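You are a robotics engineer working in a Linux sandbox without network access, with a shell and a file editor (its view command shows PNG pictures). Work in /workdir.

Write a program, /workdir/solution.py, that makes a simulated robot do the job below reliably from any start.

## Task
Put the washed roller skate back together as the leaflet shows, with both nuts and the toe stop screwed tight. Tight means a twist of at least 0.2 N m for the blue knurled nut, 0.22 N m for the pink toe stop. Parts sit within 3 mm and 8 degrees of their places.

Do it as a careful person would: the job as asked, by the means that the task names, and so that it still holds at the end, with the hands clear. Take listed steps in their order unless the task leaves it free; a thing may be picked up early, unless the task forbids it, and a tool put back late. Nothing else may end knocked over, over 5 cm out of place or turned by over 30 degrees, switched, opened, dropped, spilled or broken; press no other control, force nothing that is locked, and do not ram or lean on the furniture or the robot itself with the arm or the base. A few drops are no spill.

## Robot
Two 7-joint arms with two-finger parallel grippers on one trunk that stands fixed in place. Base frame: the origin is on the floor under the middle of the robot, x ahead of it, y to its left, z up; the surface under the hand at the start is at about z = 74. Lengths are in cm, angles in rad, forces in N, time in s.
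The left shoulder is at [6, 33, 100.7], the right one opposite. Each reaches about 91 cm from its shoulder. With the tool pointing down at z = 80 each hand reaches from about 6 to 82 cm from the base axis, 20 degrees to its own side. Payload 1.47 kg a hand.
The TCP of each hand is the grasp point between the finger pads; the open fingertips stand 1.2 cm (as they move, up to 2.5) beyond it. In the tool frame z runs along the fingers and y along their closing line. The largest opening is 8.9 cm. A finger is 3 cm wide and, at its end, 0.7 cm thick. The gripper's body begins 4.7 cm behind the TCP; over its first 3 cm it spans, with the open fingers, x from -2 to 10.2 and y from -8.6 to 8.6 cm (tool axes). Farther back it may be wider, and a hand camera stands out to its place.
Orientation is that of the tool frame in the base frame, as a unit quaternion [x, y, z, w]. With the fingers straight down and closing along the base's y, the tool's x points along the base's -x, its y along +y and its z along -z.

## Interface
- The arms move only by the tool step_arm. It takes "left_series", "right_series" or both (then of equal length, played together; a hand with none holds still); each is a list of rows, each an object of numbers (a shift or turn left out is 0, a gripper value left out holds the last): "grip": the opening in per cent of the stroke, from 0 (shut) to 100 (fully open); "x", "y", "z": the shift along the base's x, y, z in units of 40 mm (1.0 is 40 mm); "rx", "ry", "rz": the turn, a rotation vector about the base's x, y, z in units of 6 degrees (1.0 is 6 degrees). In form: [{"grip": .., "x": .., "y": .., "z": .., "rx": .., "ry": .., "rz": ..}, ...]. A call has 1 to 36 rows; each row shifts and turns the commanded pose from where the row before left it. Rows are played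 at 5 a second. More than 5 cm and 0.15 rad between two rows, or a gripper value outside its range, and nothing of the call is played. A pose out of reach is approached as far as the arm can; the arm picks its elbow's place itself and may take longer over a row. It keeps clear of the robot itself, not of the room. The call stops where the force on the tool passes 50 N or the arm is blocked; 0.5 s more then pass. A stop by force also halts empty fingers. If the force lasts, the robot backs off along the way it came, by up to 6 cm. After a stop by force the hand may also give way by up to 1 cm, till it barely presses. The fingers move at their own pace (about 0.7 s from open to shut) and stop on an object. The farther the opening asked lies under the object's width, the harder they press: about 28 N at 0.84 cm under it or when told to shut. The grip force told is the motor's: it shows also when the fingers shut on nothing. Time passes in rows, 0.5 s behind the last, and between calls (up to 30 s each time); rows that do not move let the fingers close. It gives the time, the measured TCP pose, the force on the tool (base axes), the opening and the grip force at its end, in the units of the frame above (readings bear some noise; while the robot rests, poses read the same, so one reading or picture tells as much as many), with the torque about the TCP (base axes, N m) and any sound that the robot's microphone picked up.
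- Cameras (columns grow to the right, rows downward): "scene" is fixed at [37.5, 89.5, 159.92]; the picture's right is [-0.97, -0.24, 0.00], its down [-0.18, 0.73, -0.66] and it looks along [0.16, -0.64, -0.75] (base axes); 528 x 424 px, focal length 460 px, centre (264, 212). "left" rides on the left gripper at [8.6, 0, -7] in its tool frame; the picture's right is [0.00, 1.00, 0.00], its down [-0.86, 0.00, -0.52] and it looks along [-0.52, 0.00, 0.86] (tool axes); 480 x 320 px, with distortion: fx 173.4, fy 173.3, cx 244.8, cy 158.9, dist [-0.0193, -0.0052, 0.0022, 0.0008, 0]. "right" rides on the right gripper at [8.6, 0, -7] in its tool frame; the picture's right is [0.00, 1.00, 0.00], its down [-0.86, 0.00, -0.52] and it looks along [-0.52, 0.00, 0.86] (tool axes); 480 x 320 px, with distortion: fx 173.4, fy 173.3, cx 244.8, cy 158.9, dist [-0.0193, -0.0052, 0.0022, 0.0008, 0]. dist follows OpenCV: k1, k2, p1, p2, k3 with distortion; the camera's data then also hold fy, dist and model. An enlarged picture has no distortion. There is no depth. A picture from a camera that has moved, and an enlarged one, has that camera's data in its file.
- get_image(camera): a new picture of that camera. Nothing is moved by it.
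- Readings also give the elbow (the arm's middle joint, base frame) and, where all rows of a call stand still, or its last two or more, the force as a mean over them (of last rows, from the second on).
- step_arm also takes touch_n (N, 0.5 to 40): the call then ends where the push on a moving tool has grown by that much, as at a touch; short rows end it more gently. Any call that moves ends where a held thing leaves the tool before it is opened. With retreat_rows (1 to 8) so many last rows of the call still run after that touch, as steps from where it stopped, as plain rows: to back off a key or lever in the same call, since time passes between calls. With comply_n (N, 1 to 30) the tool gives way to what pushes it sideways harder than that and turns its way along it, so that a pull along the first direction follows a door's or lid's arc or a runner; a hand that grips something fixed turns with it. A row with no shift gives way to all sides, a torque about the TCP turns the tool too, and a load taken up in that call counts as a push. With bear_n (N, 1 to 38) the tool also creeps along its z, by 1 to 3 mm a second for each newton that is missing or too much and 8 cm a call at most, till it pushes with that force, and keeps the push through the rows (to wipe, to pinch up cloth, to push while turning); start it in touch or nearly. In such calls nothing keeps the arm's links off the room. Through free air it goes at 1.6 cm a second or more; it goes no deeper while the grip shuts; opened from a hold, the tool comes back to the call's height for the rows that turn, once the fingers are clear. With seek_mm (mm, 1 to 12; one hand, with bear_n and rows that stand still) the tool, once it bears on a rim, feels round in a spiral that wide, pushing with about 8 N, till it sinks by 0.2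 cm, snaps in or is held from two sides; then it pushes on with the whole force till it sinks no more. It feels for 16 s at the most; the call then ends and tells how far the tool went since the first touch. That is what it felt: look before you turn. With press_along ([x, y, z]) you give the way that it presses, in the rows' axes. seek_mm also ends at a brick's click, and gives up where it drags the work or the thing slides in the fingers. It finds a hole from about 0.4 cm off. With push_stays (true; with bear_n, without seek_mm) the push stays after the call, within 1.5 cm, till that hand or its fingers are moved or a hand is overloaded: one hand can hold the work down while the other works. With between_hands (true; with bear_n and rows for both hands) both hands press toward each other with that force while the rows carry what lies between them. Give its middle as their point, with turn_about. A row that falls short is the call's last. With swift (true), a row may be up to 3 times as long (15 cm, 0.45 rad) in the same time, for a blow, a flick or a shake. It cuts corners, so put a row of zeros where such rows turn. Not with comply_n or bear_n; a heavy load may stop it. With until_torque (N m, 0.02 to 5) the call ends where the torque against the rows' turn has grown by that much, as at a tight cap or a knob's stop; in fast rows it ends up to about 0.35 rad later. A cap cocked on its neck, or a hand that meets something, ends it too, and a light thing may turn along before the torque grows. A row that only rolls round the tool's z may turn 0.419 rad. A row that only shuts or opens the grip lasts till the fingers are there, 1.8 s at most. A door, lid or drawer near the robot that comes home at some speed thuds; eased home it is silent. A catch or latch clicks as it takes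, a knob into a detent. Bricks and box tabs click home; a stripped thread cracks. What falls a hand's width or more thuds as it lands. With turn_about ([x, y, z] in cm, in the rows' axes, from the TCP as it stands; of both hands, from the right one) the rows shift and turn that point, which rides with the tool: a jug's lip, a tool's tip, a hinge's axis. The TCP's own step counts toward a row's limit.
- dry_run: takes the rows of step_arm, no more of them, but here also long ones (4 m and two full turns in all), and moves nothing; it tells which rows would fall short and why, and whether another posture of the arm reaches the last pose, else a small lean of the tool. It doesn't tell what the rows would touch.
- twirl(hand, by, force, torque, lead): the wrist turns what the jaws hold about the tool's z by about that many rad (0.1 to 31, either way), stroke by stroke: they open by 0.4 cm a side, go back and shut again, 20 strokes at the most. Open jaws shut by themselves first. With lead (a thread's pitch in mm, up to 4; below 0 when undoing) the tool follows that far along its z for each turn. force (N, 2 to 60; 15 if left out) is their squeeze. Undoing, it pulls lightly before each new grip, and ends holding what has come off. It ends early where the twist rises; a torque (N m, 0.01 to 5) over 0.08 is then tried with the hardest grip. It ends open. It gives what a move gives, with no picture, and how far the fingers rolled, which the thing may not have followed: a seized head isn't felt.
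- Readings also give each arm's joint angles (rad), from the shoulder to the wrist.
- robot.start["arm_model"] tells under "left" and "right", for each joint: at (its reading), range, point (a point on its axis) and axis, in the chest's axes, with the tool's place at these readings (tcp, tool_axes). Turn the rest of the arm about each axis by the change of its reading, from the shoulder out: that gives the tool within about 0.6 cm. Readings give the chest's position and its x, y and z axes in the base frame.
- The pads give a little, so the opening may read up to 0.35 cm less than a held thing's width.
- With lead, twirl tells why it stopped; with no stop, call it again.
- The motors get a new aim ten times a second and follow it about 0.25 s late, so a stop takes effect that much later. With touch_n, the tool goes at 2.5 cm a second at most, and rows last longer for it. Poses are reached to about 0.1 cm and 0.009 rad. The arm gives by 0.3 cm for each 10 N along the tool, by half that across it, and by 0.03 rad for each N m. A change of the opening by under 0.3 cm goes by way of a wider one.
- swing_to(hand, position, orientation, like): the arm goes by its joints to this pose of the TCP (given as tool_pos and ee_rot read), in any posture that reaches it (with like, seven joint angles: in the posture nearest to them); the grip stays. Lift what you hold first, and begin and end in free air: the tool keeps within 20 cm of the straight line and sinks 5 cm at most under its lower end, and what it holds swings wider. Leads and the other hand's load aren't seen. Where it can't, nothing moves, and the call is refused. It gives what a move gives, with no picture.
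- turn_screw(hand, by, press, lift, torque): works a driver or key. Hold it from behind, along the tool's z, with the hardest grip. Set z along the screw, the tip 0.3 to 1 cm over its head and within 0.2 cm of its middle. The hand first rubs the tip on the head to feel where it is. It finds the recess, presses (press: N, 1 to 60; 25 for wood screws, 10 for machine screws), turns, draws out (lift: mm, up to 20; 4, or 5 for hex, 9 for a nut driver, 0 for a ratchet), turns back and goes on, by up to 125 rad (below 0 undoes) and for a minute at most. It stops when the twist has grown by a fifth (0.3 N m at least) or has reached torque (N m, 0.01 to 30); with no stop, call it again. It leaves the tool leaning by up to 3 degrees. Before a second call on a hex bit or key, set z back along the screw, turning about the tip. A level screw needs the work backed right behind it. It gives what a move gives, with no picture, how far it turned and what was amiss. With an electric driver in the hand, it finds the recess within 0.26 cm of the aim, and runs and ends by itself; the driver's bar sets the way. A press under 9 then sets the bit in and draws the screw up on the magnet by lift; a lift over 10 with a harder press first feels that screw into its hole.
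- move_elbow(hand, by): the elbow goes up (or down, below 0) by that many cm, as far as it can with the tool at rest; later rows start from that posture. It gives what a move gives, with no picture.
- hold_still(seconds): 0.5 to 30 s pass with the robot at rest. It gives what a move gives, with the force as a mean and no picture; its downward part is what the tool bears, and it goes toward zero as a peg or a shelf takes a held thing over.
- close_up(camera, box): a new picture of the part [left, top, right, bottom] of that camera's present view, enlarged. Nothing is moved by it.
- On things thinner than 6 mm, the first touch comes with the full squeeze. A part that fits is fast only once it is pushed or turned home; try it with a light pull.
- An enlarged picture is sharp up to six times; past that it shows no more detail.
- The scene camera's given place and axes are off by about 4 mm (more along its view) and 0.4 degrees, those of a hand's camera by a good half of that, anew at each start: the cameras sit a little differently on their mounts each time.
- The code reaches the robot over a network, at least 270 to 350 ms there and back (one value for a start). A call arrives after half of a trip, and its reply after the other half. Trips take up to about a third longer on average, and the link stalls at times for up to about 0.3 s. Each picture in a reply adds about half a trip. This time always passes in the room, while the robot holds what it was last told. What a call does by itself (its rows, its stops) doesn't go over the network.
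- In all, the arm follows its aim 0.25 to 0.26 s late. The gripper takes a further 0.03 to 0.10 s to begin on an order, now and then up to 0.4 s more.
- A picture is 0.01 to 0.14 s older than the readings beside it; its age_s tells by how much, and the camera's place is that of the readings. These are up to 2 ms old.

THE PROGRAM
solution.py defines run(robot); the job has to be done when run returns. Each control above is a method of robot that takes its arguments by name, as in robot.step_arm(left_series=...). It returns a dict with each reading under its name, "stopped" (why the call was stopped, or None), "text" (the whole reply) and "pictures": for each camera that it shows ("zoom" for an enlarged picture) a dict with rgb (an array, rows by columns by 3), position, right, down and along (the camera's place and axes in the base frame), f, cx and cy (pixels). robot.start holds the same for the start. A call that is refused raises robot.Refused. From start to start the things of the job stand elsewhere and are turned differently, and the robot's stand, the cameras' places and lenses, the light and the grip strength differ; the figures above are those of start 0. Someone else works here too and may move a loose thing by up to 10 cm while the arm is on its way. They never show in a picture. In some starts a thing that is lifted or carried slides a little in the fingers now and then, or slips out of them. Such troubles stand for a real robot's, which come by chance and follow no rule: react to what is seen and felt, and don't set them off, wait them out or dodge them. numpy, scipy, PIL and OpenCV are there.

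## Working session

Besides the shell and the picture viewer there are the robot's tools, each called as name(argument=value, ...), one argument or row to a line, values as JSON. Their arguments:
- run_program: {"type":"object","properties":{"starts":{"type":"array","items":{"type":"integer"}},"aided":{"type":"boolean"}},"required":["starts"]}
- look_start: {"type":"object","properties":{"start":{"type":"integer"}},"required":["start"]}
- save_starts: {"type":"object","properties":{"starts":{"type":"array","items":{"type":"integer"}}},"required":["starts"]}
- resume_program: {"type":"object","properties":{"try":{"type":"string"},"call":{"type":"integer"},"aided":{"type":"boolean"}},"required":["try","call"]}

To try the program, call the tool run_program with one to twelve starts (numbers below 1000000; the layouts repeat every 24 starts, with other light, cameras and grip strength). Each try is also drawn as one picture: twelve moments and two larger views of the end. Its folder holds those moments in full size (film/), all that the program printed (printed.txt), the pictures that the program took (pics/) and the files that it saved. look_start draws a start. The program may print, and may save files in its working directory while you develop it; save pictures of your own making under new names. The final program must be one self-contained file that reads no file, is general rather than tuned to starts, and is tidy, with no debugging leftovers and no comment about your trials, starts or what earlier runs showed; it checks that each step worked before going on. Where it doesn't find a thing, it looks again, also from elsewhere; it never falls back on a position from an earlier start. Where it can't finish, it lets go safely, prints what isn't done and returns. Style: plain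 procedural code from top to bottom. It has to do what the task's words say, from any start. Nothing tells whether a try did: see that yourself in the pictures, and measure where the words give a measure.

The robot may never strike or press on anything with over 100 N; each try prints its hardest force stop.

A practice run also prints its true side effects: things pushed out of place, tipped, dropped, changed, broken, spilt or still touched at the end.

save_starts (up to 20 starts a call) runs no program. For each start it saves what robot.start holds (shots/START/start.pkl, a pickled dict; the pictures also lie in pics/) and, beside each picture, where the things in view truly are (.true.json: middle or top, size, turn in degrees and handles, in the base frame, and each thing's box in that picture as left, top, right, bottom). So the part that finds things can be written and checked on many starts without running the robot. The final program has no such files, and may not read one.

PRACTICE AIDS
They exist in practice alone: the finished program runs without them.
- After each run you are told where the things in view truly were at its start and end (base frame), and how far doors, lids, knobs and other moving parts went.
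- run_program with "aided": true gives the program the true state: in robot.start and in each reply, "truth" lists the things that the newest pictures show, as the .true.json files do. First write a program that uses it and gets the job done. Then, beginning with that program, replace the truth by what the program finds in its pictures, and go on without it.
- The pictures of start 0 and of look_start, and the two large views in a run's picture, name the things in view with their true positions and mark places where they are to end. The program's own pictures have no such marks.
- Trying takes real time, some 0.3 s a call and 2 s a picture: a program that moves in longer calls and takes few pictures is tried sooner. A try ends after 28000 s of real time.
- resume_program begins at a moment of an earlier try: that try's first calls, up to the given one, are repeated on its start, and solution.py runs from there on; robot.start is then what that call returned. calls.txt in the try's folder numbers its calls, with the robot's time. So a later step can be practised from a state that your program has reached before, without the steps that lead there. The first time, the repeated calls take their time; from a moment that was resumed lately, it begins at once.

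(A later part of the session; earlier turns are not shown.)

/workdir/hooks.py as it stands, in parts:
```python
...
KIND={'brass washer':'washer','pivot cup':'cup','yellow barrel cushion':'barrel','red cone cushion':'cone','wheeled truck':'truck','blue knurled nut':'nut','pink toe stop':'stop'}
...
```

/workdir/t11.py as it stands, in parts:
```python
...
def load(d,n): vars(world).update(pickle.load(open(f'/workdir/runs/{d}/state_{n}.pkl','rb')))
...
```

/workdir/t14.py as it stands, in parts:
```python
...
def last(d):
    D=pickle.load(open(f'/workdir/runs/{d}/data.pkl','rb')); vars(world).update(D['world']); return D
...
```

run_program(
  starts=[46,47,48,49,51,55,61,62,63,69],
)

```text
start 46: the program ran to its end; ended at 1921 s after 749 calls; force stops 0; side effects: none; picture: runs/034_start46/film.png
truly, at the start (base frame, cm): brass washer middle [56.6, -10.4, 76.0], turned -88.0 degrees; brass washer middle [56.8, -16.5, 76.0], turned -88.0 degrees; brass washer middle [57.0, -22.7, 76.0], turned -88.0 degrees; brass washer middle [57.2, -28.9, 76.0], turned -88.0 degrees; brass washer middle [64.1, -10.1, 76.0], turned -88.0 degrees; yellow barrel cushion middle [67.4, -42.9, 74.6], turned 107.0 degrees; red cone cushion middle [48.9, -40.7, 74.5], turned 165.0 degrees; wheeled truck middle [42.3, 38.9, 76.7], turned -30.0 degrees; yellow barrel cushion middle [51.7, 7.2, 74.6], turned -88.0 degrees; red cone cushion middle [48.8, 3.0, 74.5], turned 174.0 degrees; wheeled truck middle [46.9, 23.0, 77.0], turned 112.0 degrees; blue knurled nut middle [76.1, 7.2, 74.9], turned -168.0 degrees; blue knurled nut middle [76.9, -0.6, 74.9], turned 93.0 degrees; pink toe stop middle [85.7, -34.7, 75.4], turned 179.0 degrees
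truly, at the end (base frame, cm): brass washer middle [63.0, 14.9, 89.1], turned -29.0 degrees; brass washer middle [63.0, 4.8, 89.1], turned -74.0 degrees; brass washer middle [63.0, 4.7, 92.5], turned -143.0 degrees; brass washer middle [63.0, 14.9, 92.5], turned 40.0 degrees; brass washer middle [63.0, -2.8, 89.1], turned -103.0 degrees; yellow barrel cushion middle [63.1, 4.7, 89.9], turned 133.0 degrees; red cone cushion middle [63.0, 15.0, 91.7], turned 171.0 degrees; wheeled truck middle [62.9, 3.0, 92.2], turned -93.0 degrees; yellow barrel cushion middle [62.9, 14.9, 89.9], turned -32.0 degrees; red cone cushion middle [63.0, 4.8, 91.7], turned 136.0 degrees; wheeled truck middle [63.1, 16.8, 92.2], turned 85.0 degrees; blue knurled nut middle [63.0, 4.7, 93.6], turned 171.0 degrees; blue knurled nut middle [63.0, 14.9, 93.6], turned 53.0 degrees; pink toe stop middle [63.0, -2.8, 90.7], turned 173.0 degrees
The skate is put together, with the nuts and the toe stop tight.

start 47: the program ran to its end; ended at 1733 s after 657 calls; force stops 0; side effects: none; picture: runs/034_start47/film.png
truly, at the start (base frame, cm): brass washer middle [40.6, -23.5, 76.0], turned -83.0 degrees; brass washer middle [41.3, -29.7, 76.0], turned -83.0 degrees; brass washer middle [42.0, -35.8, 76.0], turned -83.0 degrees; brass washer middle [42.7, -42.0, 76.0], turned -83.0 degrees; brass washer middle [48.1, -22.7, 76.0], turned -83.0 degrees; pivot cup middle [67.5, -11.4, 74.9], turned -62.0 degrees; yellow barrel cushion middle [46.2, -32.6, 75.6], turned 45.0 degrees; red cone cushion middle [53.7, -49.1, 74.5], turned -160.0 degrees; wheeled truck middle [74.3, 28.8, 76.6], turned 154.0 degrees; pivot cup middle [62.6, 46.6, 74.9], turned -19.0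 degrees; yellow barrel cushion middle [68.5, -24.8, 74.6], turned 78.0 degrees; red cone cushion middle [78.0, -29.6, 74.5], turned -85.0 degrees; wheeled truck middle [40.6, 13.0, 76.6], turned 83.0 degrees; blue knurled nut middle [74.0, -4.0, 74.9], turned 56.0 degrees; blue knurled nut middle [53.7, -31.8, 75.9], turned 8.0 degrees; pink toe stop middle [71.1, 1.6, 75.4], turned -1.0 degrees
truly, at the end (base frame, cm): brass washer middle [58.1, 9.9, 89.1], turned -41.0 degrees; brass washer middle [57.9, -0.3, 89.1], turned -84.0 degrees; brass washer middle [58.0, -0.3, 92.5], turned -5.0 degrees; brass washer middle [58.0, 9.9, 92.5], turned 6.0 degrees; brass washer middle [57.9, -7.8, 89.1], turned -85.0 degrees; pivot cup middle [57.9, -3.9, 89.1], turned -6.0 degrees; yellow barrel cushion middle [58.0, 9.8, 89.9], turned 54.0 degrees; red cone cushion middle [58.0, -0.2, 91.7], turned -63.0 degrees; wheeled truck middle [57.9, -2.1, 92.2], turned -93.0 degrees; pivot cup middle [58.1, 13.5, 89.1], turned 162.0 degrees; yellow barrel cushion middle [58.1, -0.3, 89.9], turned 86.0 degrees; red cone cushion middle [57.9, 9.9, 91.7], turned -3.0 degrees; wheeled truck middle [58.1, 11.8, 92.2], turned 85.0 degrees; blue knurled nut middle [58.0, 9.9, 93.6], turned 5.0 degrees; blue knurled nut middle [58.0, -0.3, 93.6], turned -5.0 degrees; pink toe stop middle [58.0, -7.8, 90.7], turned -59.0 degrees
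Trying again: the cup is not seen where it was
The skate is put together, with the nuts and the toe stop tight.

start 48: the program ran to its end; ended at 1874 s after 659 calls; force stops 0; side effects: none; picture: runs/034_start48/film.png
truly, at the start (base frame, cm): brass washer middle [45.4, 4.1, 76.0], turned -96.0 degrees; brass washer middle [44.7, -2.1, 76.0], turned -96.0 degrees; brass washer middle [44.1, -8.3, 76.0], turned -96.0 degrees; brass washer middle [43.5, -14.4, 76.0], turned -96.0 degrees; brass washer middle [52.8, 3.3, 76.0], turned -96.0 degrees; pivot cup middle [85.4, 52.1, 74.9], turned -104.0 degrees; yellow barrel cushion middle [74.2, 12.6, 74.6], turned -125.0 degrees; red cone cushion middle [44.4, -30.5, 74.5], turned 171.0 degrees; wheeled truck middle [50.6, 52.6, 77.6], turned 47.0 degrees; pivot cup middle [65.9, 35.4, 74.9], turned -145.0 degrees; yellow barrel cushion middle [71.2, -1.6, 74.6], turned -52.0 degrees; red cone cushion middle [72.2, 28.3, 74.5], turned 139.0 degrees; wheeled truck middle [51.7, 37.9, 77.0], turned 80.0 degrees; blue knurled nut middle [71.2, -31.1, 74.9], turned -73.0 degrees; blue knurled nut middle [61.2, -20.6, 75.2], turned 141.0 degrees; pink toe stop middle [77.8, -15.2, 75.4], turned -79.0 degrees
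truly, at the end (base frame, cm): brass washer middle [57.9, 14.7, 89.1], turned -87.0 degrees; brass washer middle [58.0, 24.9, 89.1], turned -68.0 degrees; brass washer middle [58.0, 14.7, 92.5], turned -153.0 degrees; brass washer middle [58.1, 24.9, 92.5], turned -151.0 degrees; brass washer middle [58.0, 7.2, 89.1], turned -49.0 degrees; yellow barrel cushion middle [58.0, 14.8, 89.9], turned -85.0 degrees; red cone cushion middle [57.9, 24.9, 91.7], turned 135.0 degrees; wheeled truck middle [57.9, 12.9, 92.2], turned -93.0 degrees; pivot cup middle [58.1, 28.5, 89.1], turned 126.0 degrees; red cone cushion middle [57.9, 14.7, 91.7], turned 10.0 degrees; wheeled truck middle [58.2, 26.7, 92.2], turned 88.0 degrees; blue knurled nut middle [58.0, 14.7, 93.6], turned -15.0 degrees; blue knurled nut middle [58.0, 24.9, 93.6], turned -81.0 degrees; pink toe stop middle [58.0, 7.2, 90.7], turned -66.0 degrees
The skate is put together, with the nuts and the toe stop tight.

start 49: the program ran to its end; ended at 1805 s after 638 calls; force stops 0; side effects: none; picture: runs/034_start49/film.png
truly, at the start (base frame, cm): brass washer middle [43.4, 0.0, 76.0], turned -90.0 degrees; brass washer middle [43.3, -6.2, 76.0], turned -90.0 degrees; brass washer middle [43.3, -12.4, 76.0], turned -90.0 degrees; brass washer middle [43.3, -18.6, 76.0], turned -90.0 degrees; brass washer middle [50.9, 0.0, 76.0], turned -90.0 degrees; pivot cup middle [77.7, -0.5, 74.9], turned 83.0 degrees; yellow barrel cushion middle [71.7, -2.2, 74.6], turned -152.0 degrees; red cone cushion middle [51.6, -7.8, 75.5], turned 100.0 degrees; wheeled truck middle [57.5, 58.0, 76.6], turned 10.0 degrees; pivot cup middle [49.6, 23.6, 74.9], turned 60.0 degrees; yellow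 barrel cushion middle [57.9, -30.1, 74.6], turned -51.0 degrees; red cone cushion middle [73.6, 13.4, 74.5], turned -64.0 degrees; wheeled truck middle [46.0, 39.8, 77.6], turned -129.0 degrees; blue knurled nut middle [73.3, -14.1, 74.9], turned 8.0 degrees; blue knurled nut middle [51.1, -24.4, 75.2], turned 0.0 degrees; pink toe stop middle [41.6, -38.5, 75.4], turned 180.0 degrees
truly, at the end (base frame, cm): brass washer middle [57.9, 19.9, 89.1], turned -60.0 degrees; brass washer middle [58.0, 9.7, 89.1], turned -61.0 degrees; brass washer middle [58.1, 9.7, 92.5], turned -146.0 degrees; brass washer middle [58.1, 19.9, 92.5], turned -138.0 degrees; brass washer middle [58.0, 2.3, 89.1], turned -75.0 degrees; red cone cushion middle [58.0, 19.9, 91.7], turned 47.0 degrees; wheeled truck middle [57.9, 7.8, 92.2], turned -93.0 degrees; yellow barrel cushion middle [57.9, 19.9, 89.9], turned -68.0 degrees; wheeled truck middle [58.2, 21.8, 92.2], turned 88.0 degrees; blue knurled nut middle [58.0, 9.7, 93.6], turned 2.0 degrees; blue knurled nut middle [58.0, 19.9, 93.6], turned -142.0 degrees; pink toe stop middle [58.0, 2.2, 90.7], turned -160.0 degrees
The skate is put together, with the nuts and the toe stop tight.

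start 51: the program ran to its end; ended at 1998 s after 705 calls; force stops 0; side effects: none; picture: runs/034_start51/film.png
truly, at the start (base frame, cm): brass washer middle [41.5, -3.2, 76.0], turned -86.0 degrees; brass washer middle [41.9, -9.4, 76.0], turned -86.0 degrees; brass washer middle [42.3, -15.6, 76.0], turned -86.0 degrees; brass washer middle [42.7, -21.8, 76.0], turned -86.0 degrees; brass washer middle [49.0, -2.7, 76.0], turned -86.0 degrees; pivot cup middle [74.7, 22.4, 74.9], turned -121.0 degrees; yellow barrel cushion middle [58.0, -25.4, 75.2], turned 175.0 degrees; red cone cushion middle [40.3, 22.2, 74.5], turned -178.0 degrees; wheeled truck middle [72.5, 27.2, 76.6], turned 95.0 degrees; pivot cup middle [79.2, 52.6, 74.9], turned 16.0 degrees; yellow barrel cushion middle [53.6, 6.8, 74.6], turned -128.0 degrees; red cone cushion middle [69.7, 17.8, 74.5], turned 177.0 degrees; wheeled truck middle [61.1, 39.1, 76.6], turned 78.0 degrees; blue knurled nut middle [64.9, 9.1, 74.9], turned 49.0 degrees; blue knurled nut middle [47.0, -11.6, 75.9], turned -76.0 degrees; pink toe stop middle [75.6, -9.7, 75.4], turned 44.0 degrees
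truly, at the end (base frame, cm): brass washer middle [58.0, 19.7, 89.1], turned -54.0 degrees; brass washer middle [58.0, 30.0, 89.1], turned -44.0 degrees; brass washer middle [58.0, 19.7, 92.5], turned -129.0 degrees; brass washer middle [58.0, 29.9, 92.5], turned -128.0 degrees; brass washer middle [57.9, 12.2, 89.1], turned -55.0 degrees; yellow barrel cushion middle [58.0, 30.0, 89.9], turned 5.0 degrees; red cone cushion middle [58.0, 19.6, 91.7], turned 127.0 degrees; wheeled truck middle [57.9, 17.9, 92.2], turned -93.0 degrees; yellow barrel cushion middle [58.0, 19.7, 89.9], turned 151.0 degrees; wheeled truck middle [58.2, 31.8, 92.2], turned 89.0 degrees; blue knurled nut middle [58.0, 29.9, 93.6], turned 32.0 degrees; blue knurled nut middle [58.0, 19.7, 93.6], turned -83.0 degrees; pink toe stop middle [58.0, 12.2, 90.7], turned 54.0 degrees
Trying again: the arm has no clear way
The skate is put together, with the nuts and the toe stop tight.

start 55: the program ran to its end; ended at 1783 s after 660 calls; force stops 0; side effects: none; picture: runs/034_start55/film.png
truly, at the start (base frame, cm): brass washer middle [49.0, -11.3, 76.0], turned -96.0 degrees; brass washer middle [48.4, -17.4, 76.0], turned -96.0 degrees; brass washer middle [47.8, -23.6, 76.0], turned -96.0 degrees; brass washer middle [47.2, -29.8, 76.0], turned -96.0 degrees; brass washer middle [56.5, -12.0, 76.0], turned -96.0 degrees; pivot cup middle [77.4, -6.7, 74.9], turned -164.0 degrees; yellow barrel cushion middle [64.8, -31.8, 75.6], turned 14.0 degrees; red cone cushion middle [53.8, -43.8, 74.5], turned 136.0 degrees; wheeled truck middle [64.4, 48.6, 76.6], turned -128.0 degrees; pivot cup middle [76.5, 40.6, 74.9], turned -113.0 degrees; yellow barrel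 cushion middle [81.0, -26.4, 74.6], turned -83.0 degrees; red cone cushion middle [76.0, -1.7, 74.5], turned -59.0 degrees; wheeled truck middle [76.4, 11.1, 76.6], turned -163.0 degrees; blue knurled nut middle [54.6, -32.8, 75.9], turned -100.0 degrees; blue knurled nut middle [42.2, -16.1, 75.2], turned 90.0 degrees; pink toe stop middle [75.8, -22.2, 75.4], turned 90.0 degrees
truly, at the end (base frame, cm): brass washer middle [63.1, 9.9, 89.1], turned -67.0 degrees; brass washer middle [63.0, -0.2, 89.1], turned -66.0 degrees; brass washer middle [63.0, -0.2, 92.5], turned -138.0 degrees; brass washer middle [63.0, 9.9, 92.5], turned 42.0 degrees; brass washer middle [62.9, -7.7, 89.1], turned -51.0 degrees; yellow barrel cushion middle [63.1, -0.3, 89.9], turned 25.0 degrees; red cone cushion middle [63.0, 9.9, 91.7], turned -98.0 degrees; wheeled truck middle [62.9, -2.1, 92.2], turned -92.0 degrees; pivot cup middle [62.9, -3.9, 89.1], turned 158.0 degrees; yellow barrel cushion middle [62.9, 9.9, 89.9], turned -57.0 degrees; red cone cushion middle [62.9, -0.3, 91.7], turned 37.0 degrees; wheeled truck middle [63.1, 11.7, 92.2], turned 87.0 degrees; blue knurled nut middle [63.0, -0.3, 93.6], turned -103.0 degrees; blue knurled nut middle [63.0, 9.9, 93.6], turned -53.0 degrees; pink toe stop middle [63.0, -7.8, 90.7], turned 82.0 degrees
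The skate is put together, with the nuts and the toe stop tight.

start 61: the program ran to its end; ended at 1997 s after 734 calls; force stops 0; side effects: none; picture: runs/034_start61/film.png
truly, at the start (base frame, cm): brass washer middle [54.6, -14.0, 76.0], turned -75.0 degrees; brass washer middle [56.3, -20.0, 76.0], turned -75.0 degrees; brass washer middle [57.9, -26.0, 76.0], turned -75.0 degrees; brass washer middle [59.6, -32.0, 76.0], turned -75.0 degrees; brass washer middle [61.8, -12.0, 76.0], turned -75.0 degrees; pivot cup middle [82.7, 40.7, 74.9], turned -15.0 degrees; yellow barrel cushion middle [47.6, -0.2, 74.6], turned -68.0 degrees; red cone cushion middle [53.8, -0.7, 74.5], turned 94.0 degrees; wheeled truck middle [58.2, 50.0, 77.0], turned -93.0 degrees; pivot cup middle [68.8, 7.8, 74.9], turned -125.0 degrees; yellow barrel cushion middle [33.2, -7.7, 74.6], turned 143.0 degrees; wheeled truck middle [35.8, 30.5, 76.6], turned -56.0 degrees; blue knurled nut middle [33.2, -19.9, 74.9], turned 127.0 degrees; blue knurled nut middle [66.5, -11.4, 75.9], turned -29.0 degrees; pink toe stop middle [60.0, -1.0, 75.4], turned -59.0 degrees; parts board middle [64.3, -21.0, 75.1], turned -75.0 degrees
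truly, at the end (base frame, cm): brass washer middle [58.1, 19.9, 89.1], turned -51.0 degrees; brass washer middle [58.0, 9.8, 89.1], turned -76.0 degrees; brass washer middle [58.0, 9.8, 92.5], turned -12.0 degrees; brass washer middle [58.0, 20.0, 92.5], turned -171.0 degrees; brass washer middle [57.9, 2.2, 89.1], turned -45.0 degrees; yellow barrel cushion middle [58.0, 19.9, 89.9], turned -55.0 degrees; red cone cushion middle [57.9, 9.7, 91.7], turned 129.0 degrees; wheeled truck middle [57.9, 7.9, 92.2], turned -93.0 degrees; yellow barrel cushion middle [57.9, 9.7, 89.9], turned -175.0 degrees; red cone cushion middle [58.0, 20.0, 91.7], turned -98.0 degrees; wheeled truck middle [58.1, 21.7, 92.2], turned 88.0 degrees; blue knurled nut middle [58.0, 19.9, 93.6], turned 116.0 degrees; blue knurled nut middle [58.0, 9.7, 93.6], turned -32.0 degrees; pink toe stop middle [58.0, 2.2, 90.7], turned -30.0 degrees
The skate is put together, with the nuts and the toe stop tight.

start 62: the program ran to its end; ended at 1692 s after 651 calls; force stops 0; side effects: none; picture: runs/034_start62/film.png
truly, at the start (base frame, cm): brass washer middle [45.2, 9.4, 76.0], turned -115.0 degrees; brass washer middle [42.5, 3.8, 76.0], turned -115.0 degrees; brass washer middle [39.8, -1.8, 76.0], turned -115.0 degrees; brass washer middle [37.2, -7.4, 76.0], turned -115.0 degrees; brass washer middle [51.9, 6.2, 76.0], turned -115.0 degrees; pivot cup middle [72.9, 42.4, 74.9], turned 37.0 degrees; yellow barrel cushion middle [52.6, -27.6, 74.6], turned 88.0 degrees; red cone cushion middle [69.3, 5.7, 74.5], turned 34.0 degrees; wheeled truck middle [46.6, 54.0, 77.6], turned 156.0 degrees; pivot cup middle [75.8, 38.2, 74.9], turned 147.0 degrees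; yellow barrel cushion middle [69.7, 12.1, 74.6], turned 94.0 degrees; red cone cushion middle [71.2, -1.5, 74.5], turned 47.0 degrees; wheeled truck middle [39.8, 24.8, 76.6], turned 56.0 degrees; blue knurled nut middle [81.5, -20.5, 74.9], turned 159.0 degrees; blue knurled nut middle [37.6, 7.5, 75.2], turned 63.0 degrees; pink toe stop middle [63.9, -27.9, 75.4], turned -71.0 degrees
truly, at the end (base frame, cm): brass washer middle [58.0, 14.7, 89.1], turned -88.0 degrees; brass washer middle [58.0, 24.9, 89.1], turned -87.0 degrees; brass washer middle [58.0, 14.8, 92.5], turned -172.0 degrees; brass washer middle [58.0, 24.9, 92.5], turned -169.0 degrees; brass washer middle [58.1, 7.1, 89.1], turned -55.0 degrees; yellow barrel cushion middle [57.9, 25.0, 89.9], turned 131.0 degrees; red cone cushion middle [58.0, 14.7, 91.7], turned 38.0 degrees; wheeled truck middle [57.9, 12.9, 92.2], turned -94.0 degrees; pivot cup middle [58.1, 28.5, 89.1], turned 18.0 degrees; yellow barrel cushion middle [58.0, 14.7, 89.9], turned 29.0 degrees; red cone cushion middle [58.0, 25.0, 91.7], turned -49.0 degrees; wheeled truck middle [58.2, 26.7, 92.2], turned 88.0 degrees; blue knurled nut middle [58.0, 14.7, 93.6], turned -173.0 degrees; blue knurled nut middle [58.0, 24.9, 93.6], turned -88.0 degrees; pink toe stop middle [58.0, 7.2, 90.7], turned -48.0 degrees
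The skate is put together, with the nuts and the toe stop tight.

start 63: the program ran to its end; ended at 1821 s after 698 calls; force stops 0; side effects: none; picture: runs/034_start63/film.png
truly, at the start (base frame, cm): brass washer middle [51.9, -27.0, 76.0], turned -89.0 degrees; brass washer middle [51.9, -33.2, 76.0], turned -89.0 degrees; brass washer middle [52.0, -39.4, 76.0], turned -89.0 degrees; brass washer middle [52.1, -45.6, 76.0], turned -89.0 degrees; brass washer middle [59.4, -26.9, 76.0], turned -89.0 degrees; pivot cup middle [75.2, 34.9, 74.9], turned -32.0 degrees; yellow barrel cushion middle [47.8, -42.3, 75.6], turned -14.0 degrees; red cone cushion middle [41.6, -22.2, 74.5], turned 176.0 degrees; wheeled truck middle [44.5, 4.7, 76.6], turned -166.0 degrees; yellow barrel cushion middle [49.8, -14.7, 74.6], turned 110.0 degrees; red cone cushion middle [69.1, -8.9, 74.5], turned 150.0 degrees; wheeled truck middle [71.2, 13.5, 76.6], turned 22.0 degrees; blue knurled nut middle [70.4, 3.9, 74.9], turned -54.0 degrees; blue knurled nut middle [75.5, -1.8, 74.9], turned -141.0 degrees; pink toe stop middle [70.2, -19.6, 75.4], turned -177.0 degrees; parts board middle [59.5, -36.2, 75.1], turned -89.0 degrees
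truly, at the end (base frame, cm): brass washer middle [58.0, 4.9, 89.1], turned -31.0 degrees; brass washer middle [58.1, -5.2, 89.1], turned -78.0 degrees; brass washer middle [58.0, 4.9, 92.5], turned 8.0 degrees; brass washer middle [58.0, -5.3, 92.5], turned 6.0 degrees; brass washer middle [58.0, -12.8, 89.1], turned -74.0 degrees; pivot cup middle [57.9, -8.9, 89.1], turned -124.0 degrees; yellow barrel cushion middle [58.0, 5.0, 89.9], turned 58.0 degrees; red cone cushion middle [58.0, 4.9, 91.7], turned -115.0 degrees; wheeled truck middle [57.9, -7.2, 92.2], turned -93.0 degrees; yellow barrel cushion middle [58.0, -5.3, 89.9], turned 108.0 degrees; red cone cushion middle [58.0, -5.3, 91.7], turned 114.0 degrees; wheeled truck middle [58.2, 6.7, 92.2], turned 87.0 degrees; blue knurled nut middle [58.0, -5.3, 93.6], turned -168.0 degrees; blue knurled nut middle [58.0, 4.9, 93.6], turned 152.0 degrees; pink toe stop middle [58.0, -12.8, 90.7], turned 160.0 degrees
Trying again: the truck is not between the fingers
The skate is put together, with the nuts and the toe stop tight.

start 69: the program ran to its end; ended at 1913 s after 713 calls; force stops 0; side effects: none; picture: runs/034_start69/film.png
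truly, at the start (base frame, cm): brass washer middle [53.5, -8.7, 76.0], turned -90.0 degrees; brass washer middle [53.5, -14.9, 76.0], turned -90.0 degrees; brass washer middle [53.5, -21.1, 76.0], turned -90.0 degrees; brass washer middle [53.5, -27.3, 76.0], turned -90.0 degrees; brass washer middle [61.0, -8.7, 76.0], turned -90.0 degrees; pivot cup middle [37.9, 15.5, 74.9], turned -129.0 degrees; yellow barrel cushion middle [40.6, -16.2, 74.6], turned 112.0 degrees; red cone cushion middle [62.2, -1.5, 74.5], turned -91.0 degrees; wheeled truck middle [69.2, 55.7, 76.6], turned 111.0 degrees; yellow barrel cushion middle [76.0, 0.4, 74.6], turned 7.0 degrees; red cone cushion middle [88.5, -10.0, 74.5], turned -80.0 degrees; wheeled truck middle [56.6, 46.0, 77.6], turned 103.0 degrees; blue knurled nut middle [47.5, -21.1, 75.2], turned 92.0 degrees; blue knurled nut middle [63.5, -18.5, 75.9], turned -65.0 degrees; pink toe stop middle [67.9, 4.0, 75.4], turned -160.0 degrees; parts board middle [61.0, -18.0, 75.1], turned -90.0 degrees
truly, at the end (base frame, cm): brass washer middle [57.9, 19.9, 89.1], turned -59.0 degrees; brass washer middle [58.0, 9.7, 89.1], turned -60.0 degrees; brass washer middle [58.0, 9.7, 92.5], turned -145.0 degrees; brass washer middle [57.9, 19.9, 92.5], turned 35.0 degrees; brass washer middle [57.9, 2.2, 89.1], turned -74.0 degrees; pivot cup middle [57.9, 6.1, 89.1], turned 164.0 degrees; yellow barrel cushion middle [58.0, 9.8, 89.9], turned 154.0 degrees; wheeled truck middle [57.8, 7.9, 92.2], turned -93.0 degrees; yellow barrel cushion middle [57.9, 19.9, 89.9], turned 6.0 degrees; red cone cushion middle [58.0, 20.0, 91.7], turned -42.0 degrees; wheeled truck middle [58.2, 21.7, 92.2], turned 87.0 degrees; blue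 knurled nut middle [58.0, 19.9, 93.6], turned -126.0 degrees; blue knurled nut middle [58.0, 9.7, 93.6], turned -72.0 degrees; pink toe stop middle [58.0, 2.2, 90.7], turned 91.0 degrees
Trying again: the cup is not seen where it was
The skate is put together, with the nuts and the toe stop tight.
```

```bash
cd /workdir; ls runs/034_start46/pics | wc -l; ls runs/034_start46/pics | tail -4; grep -m3 twirl runs/034_start46/calls.txt | cut -c1-200; cat > t24.py <<'E'
from hooks import *
import glob,collections
for d in sorted(glob.glob('runs/029_*')+glob.glob('runs/03[12]_*')):
    if not os.path.exists(d+'/data.pkl'): continue
    D=pickle.load(open(d+'/data.pkl','rb')); last={}; big=0
    for n,T in D['truth']:
        for t in T:
            if t['name'] in KIND:
                big=max(big,t['tilt'])
                if t['centre'][2]>88.5 and n>len(D['log'])-25 and t['centre'][2]<93.7: last[KIND[t['name']],round(t['centre'][1]/3),round(t['centre'][2])]=t['tilt']
    print(d[5:],len(last),'max tilt on skate',max(last.values(),default=None),'max tilt ever',big,end=' | ')
E
python3 t24.py
```

```text
568
803_zoom.json
803_zoom.png
809_zoom.json
809_zoom.png
300 635.7 s twirl
304 698.6 s twirl
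630 1408.7 s twirl
029_start10 16 max tilt on skate 180 max tilt ever 180 | 029_start11 11 max tilt on skate 180 max tilt ever 180 | 029_start13 15 max tilt on skate 2 max tilt ever 180 | 029_start14 16 max tilt on skate 2 max tilt ever 180 | 029_start3 4 max tilt on skate 0 max tilt ever 90 | 029_start4 16 max tilt on skate 2 max tilt ever 180 | 029_start7 13 max tilt on skate 0 max tilt ever 90 | 029_start9 16 max tilt on skate 2 max tilt ever 137 | 031_start26 16 max tilt on skate 2 max tilt ever 20 | 031_start31 16 max tilt on skate 2 max tilt ever 90 | 031_start34 16 max tilt on skate 2 max tilt ever 90 | 031_start35 16 max tilt on skate 2 max tilt ever 50 | 032_start12 16 max tilt on skate 2 max tilt ever 44 | 032_start17 14 max tilt on skate 2 max tilt ever 31 | 032_start19 16 max tilt on skate 2 max tilt ever 19 | 032_start22 16 max tilt on skate 2 max tilt ever 31 | 032_start27 16 max tilt on skate 2 max tilt ever 90 | 032_start35 16 max tilt on skate 2 max tilt ever 50 | 
```

```bash
cd /workdir && sed -i "s/print(d\[5:\],len(last).*/print(d[5:],{k:v for k,v in last.items() if v>2}) if max(last.values(),default=0)>2 else 0/" t24.py && python3 t24.py; cat > t25.py <<'E'
import glob,cv2,json,numpy as np
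rows=[]
for s in (46,47,48,49,51,55,61,62,63,69):
    P=sorted(glob.glob(f'runs/034_start{s}/pics/*_zoom.png'))
    im=cv2.resize(cv2.imread(P[-1]),(330,220)); cv2.putText(im,str(s),(4,20),0,.7,(0,255,255),2); rows.append(im)
cv2.imwrite('v/final_ends.png',np.vstack([np.hstack(rows[:5]),np.hstack(rows[5:])]))
print(open(P[-1].replace('.png','.json')).read()[:500])
E
python3 t25.py
```

```text
029_start10 {('washer', 3, 92): 180}
029_start11 {('washer', 3, 89): 180}
{"position": [62.21, 12.67, 105.63], "right": [-0.8569, -0.5156, -0.0069], "down": [-0.4484, 0.7385, 0.5036], "along": [-0.2546, 0.4346, -0.8639], "f": 754.6, "cx": 234.9, "cy": 96.3, "age_s": 0.052}
```

View /workdir/v/final_ends.png

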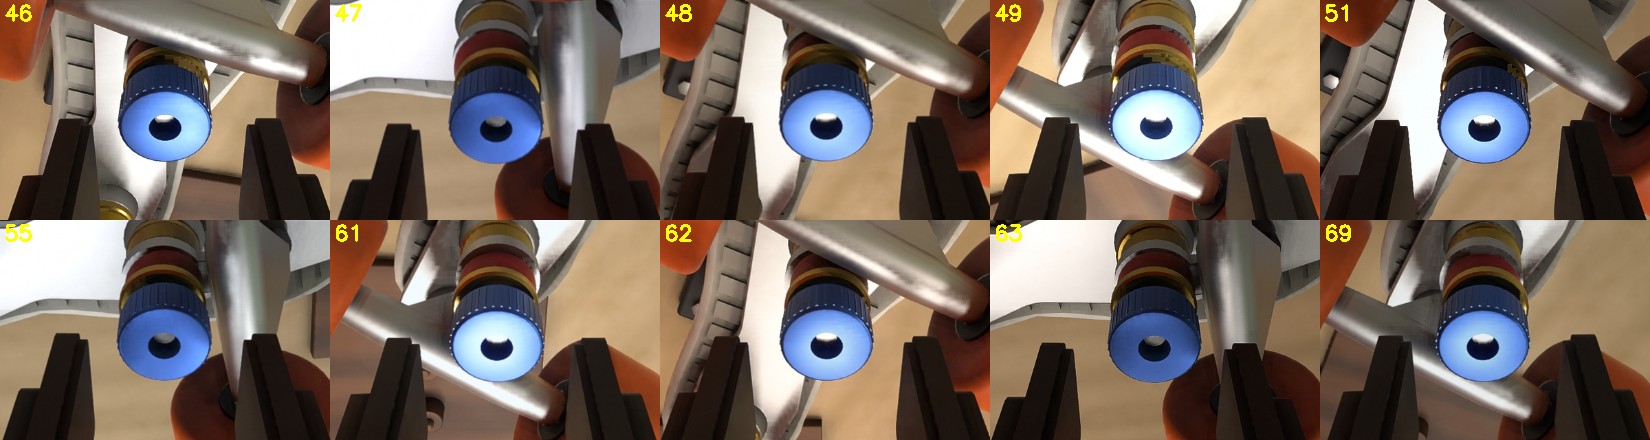

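```bash
cd /workdir && cat > t26.py <<'E'
import glob,cv2,json,numpy as np,sys
run=sys.argv[1]; S=eval(sys.argv[2]); cols=[]
for s,(x,y) in S.items():
    P=sorted(glob.glob(f'runs/{run}_start{s}/pics/*_zoom.json'),key=lambda p:int(p.split('/')[-1].split('_')[0])); col=[]
    for dy in (-8.7,8.7):
        pick=None
        for p in P:
            J=json.load(open(p)); d=np.array([x,y+dy,89.0])-J['position']; z=d@J['along']
            u,v=J['cx']+J['f']*(d@J['right'])/z,J['cy']+J['f']*(d@J['down'])/z
            if 5<z<17 and abs(u-240)<28 and abs(v-160)<28: pick=p
        im=cv2.resize(cv2.imread(pick.replace('.json','.png'))[20:300,100:380],(160,160)) if pick else np.zeros((160,160,3),np.uint8)
        cv2.putText(im,str(s),(4,20),0,.6,(0,255,255),2); col.append(im)
    cols.append(np.vstack(col))
cv2.imwrite('v/final_cups.png',np.hstack(cols))
E
python3 t26.py 034 "{46:(63,9.8),47:(58,4.8),48:(58,19.8),49:(58,14.8),51:(58,24.8),55:(63,4.8),61:(58,14.8),62:(58,19.8),63:(58,-.2),69:(58,14.8)}"
```

```text
(no output)
```

View /workdir/v/final_cups.png

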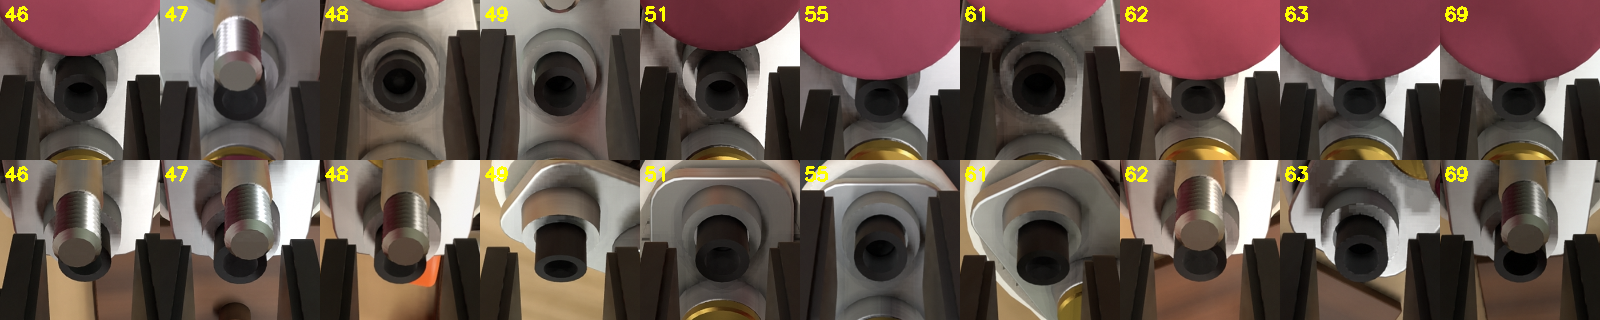

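```bash
cd /workdir && cmp solution.py runs/034_start63/solution.py && cmp solution.py final_v2.py && echo same && python3 - <<'E'
import glob,cv2,json,numpy as np
P=sorted(glob.glob('runs/034_start63/pics/*_zoom.png'),key=lambda p:int(p.split('/')[-1].split('_')[0])); out=[]
for p in P[130:]:
    im=cv2.imread(p); h=cv2.cvtColor(im,cv2.COLOR_BGR2HSV)
    if ((h[...,0]>=4)&(h[...,0]<12)&(h[...,1]>185)&(h[...,2]>120)).mean()>.035 and len(out)<15:
        im=cv2.resize(im,(210,140)); cv2.putText(im,p.split('/')[-1][:3],(4,16),0,.5,(0,255,255),1); out.append(im)
cv2.imwrite('v/truck63.png',np.vstack([np.hstack(out[i:i+5]) for i in (0,5,10)]))
E
```

```text
same
```

View /workdir/v/truck63.png

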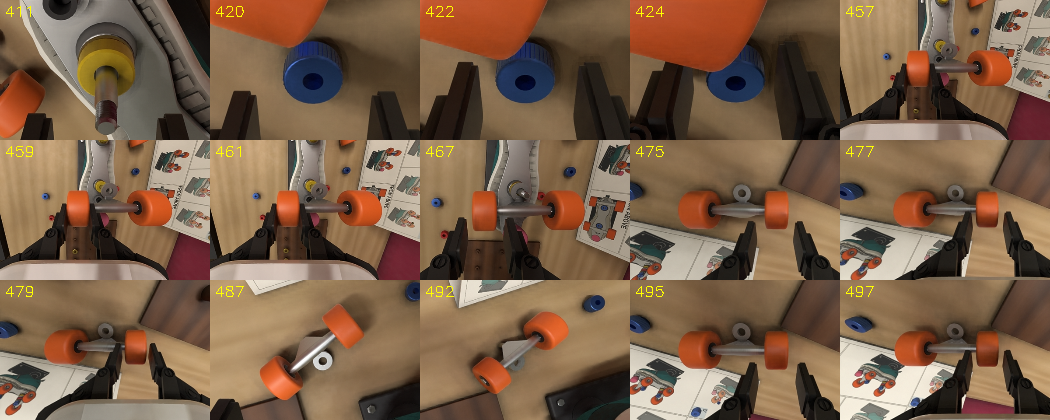

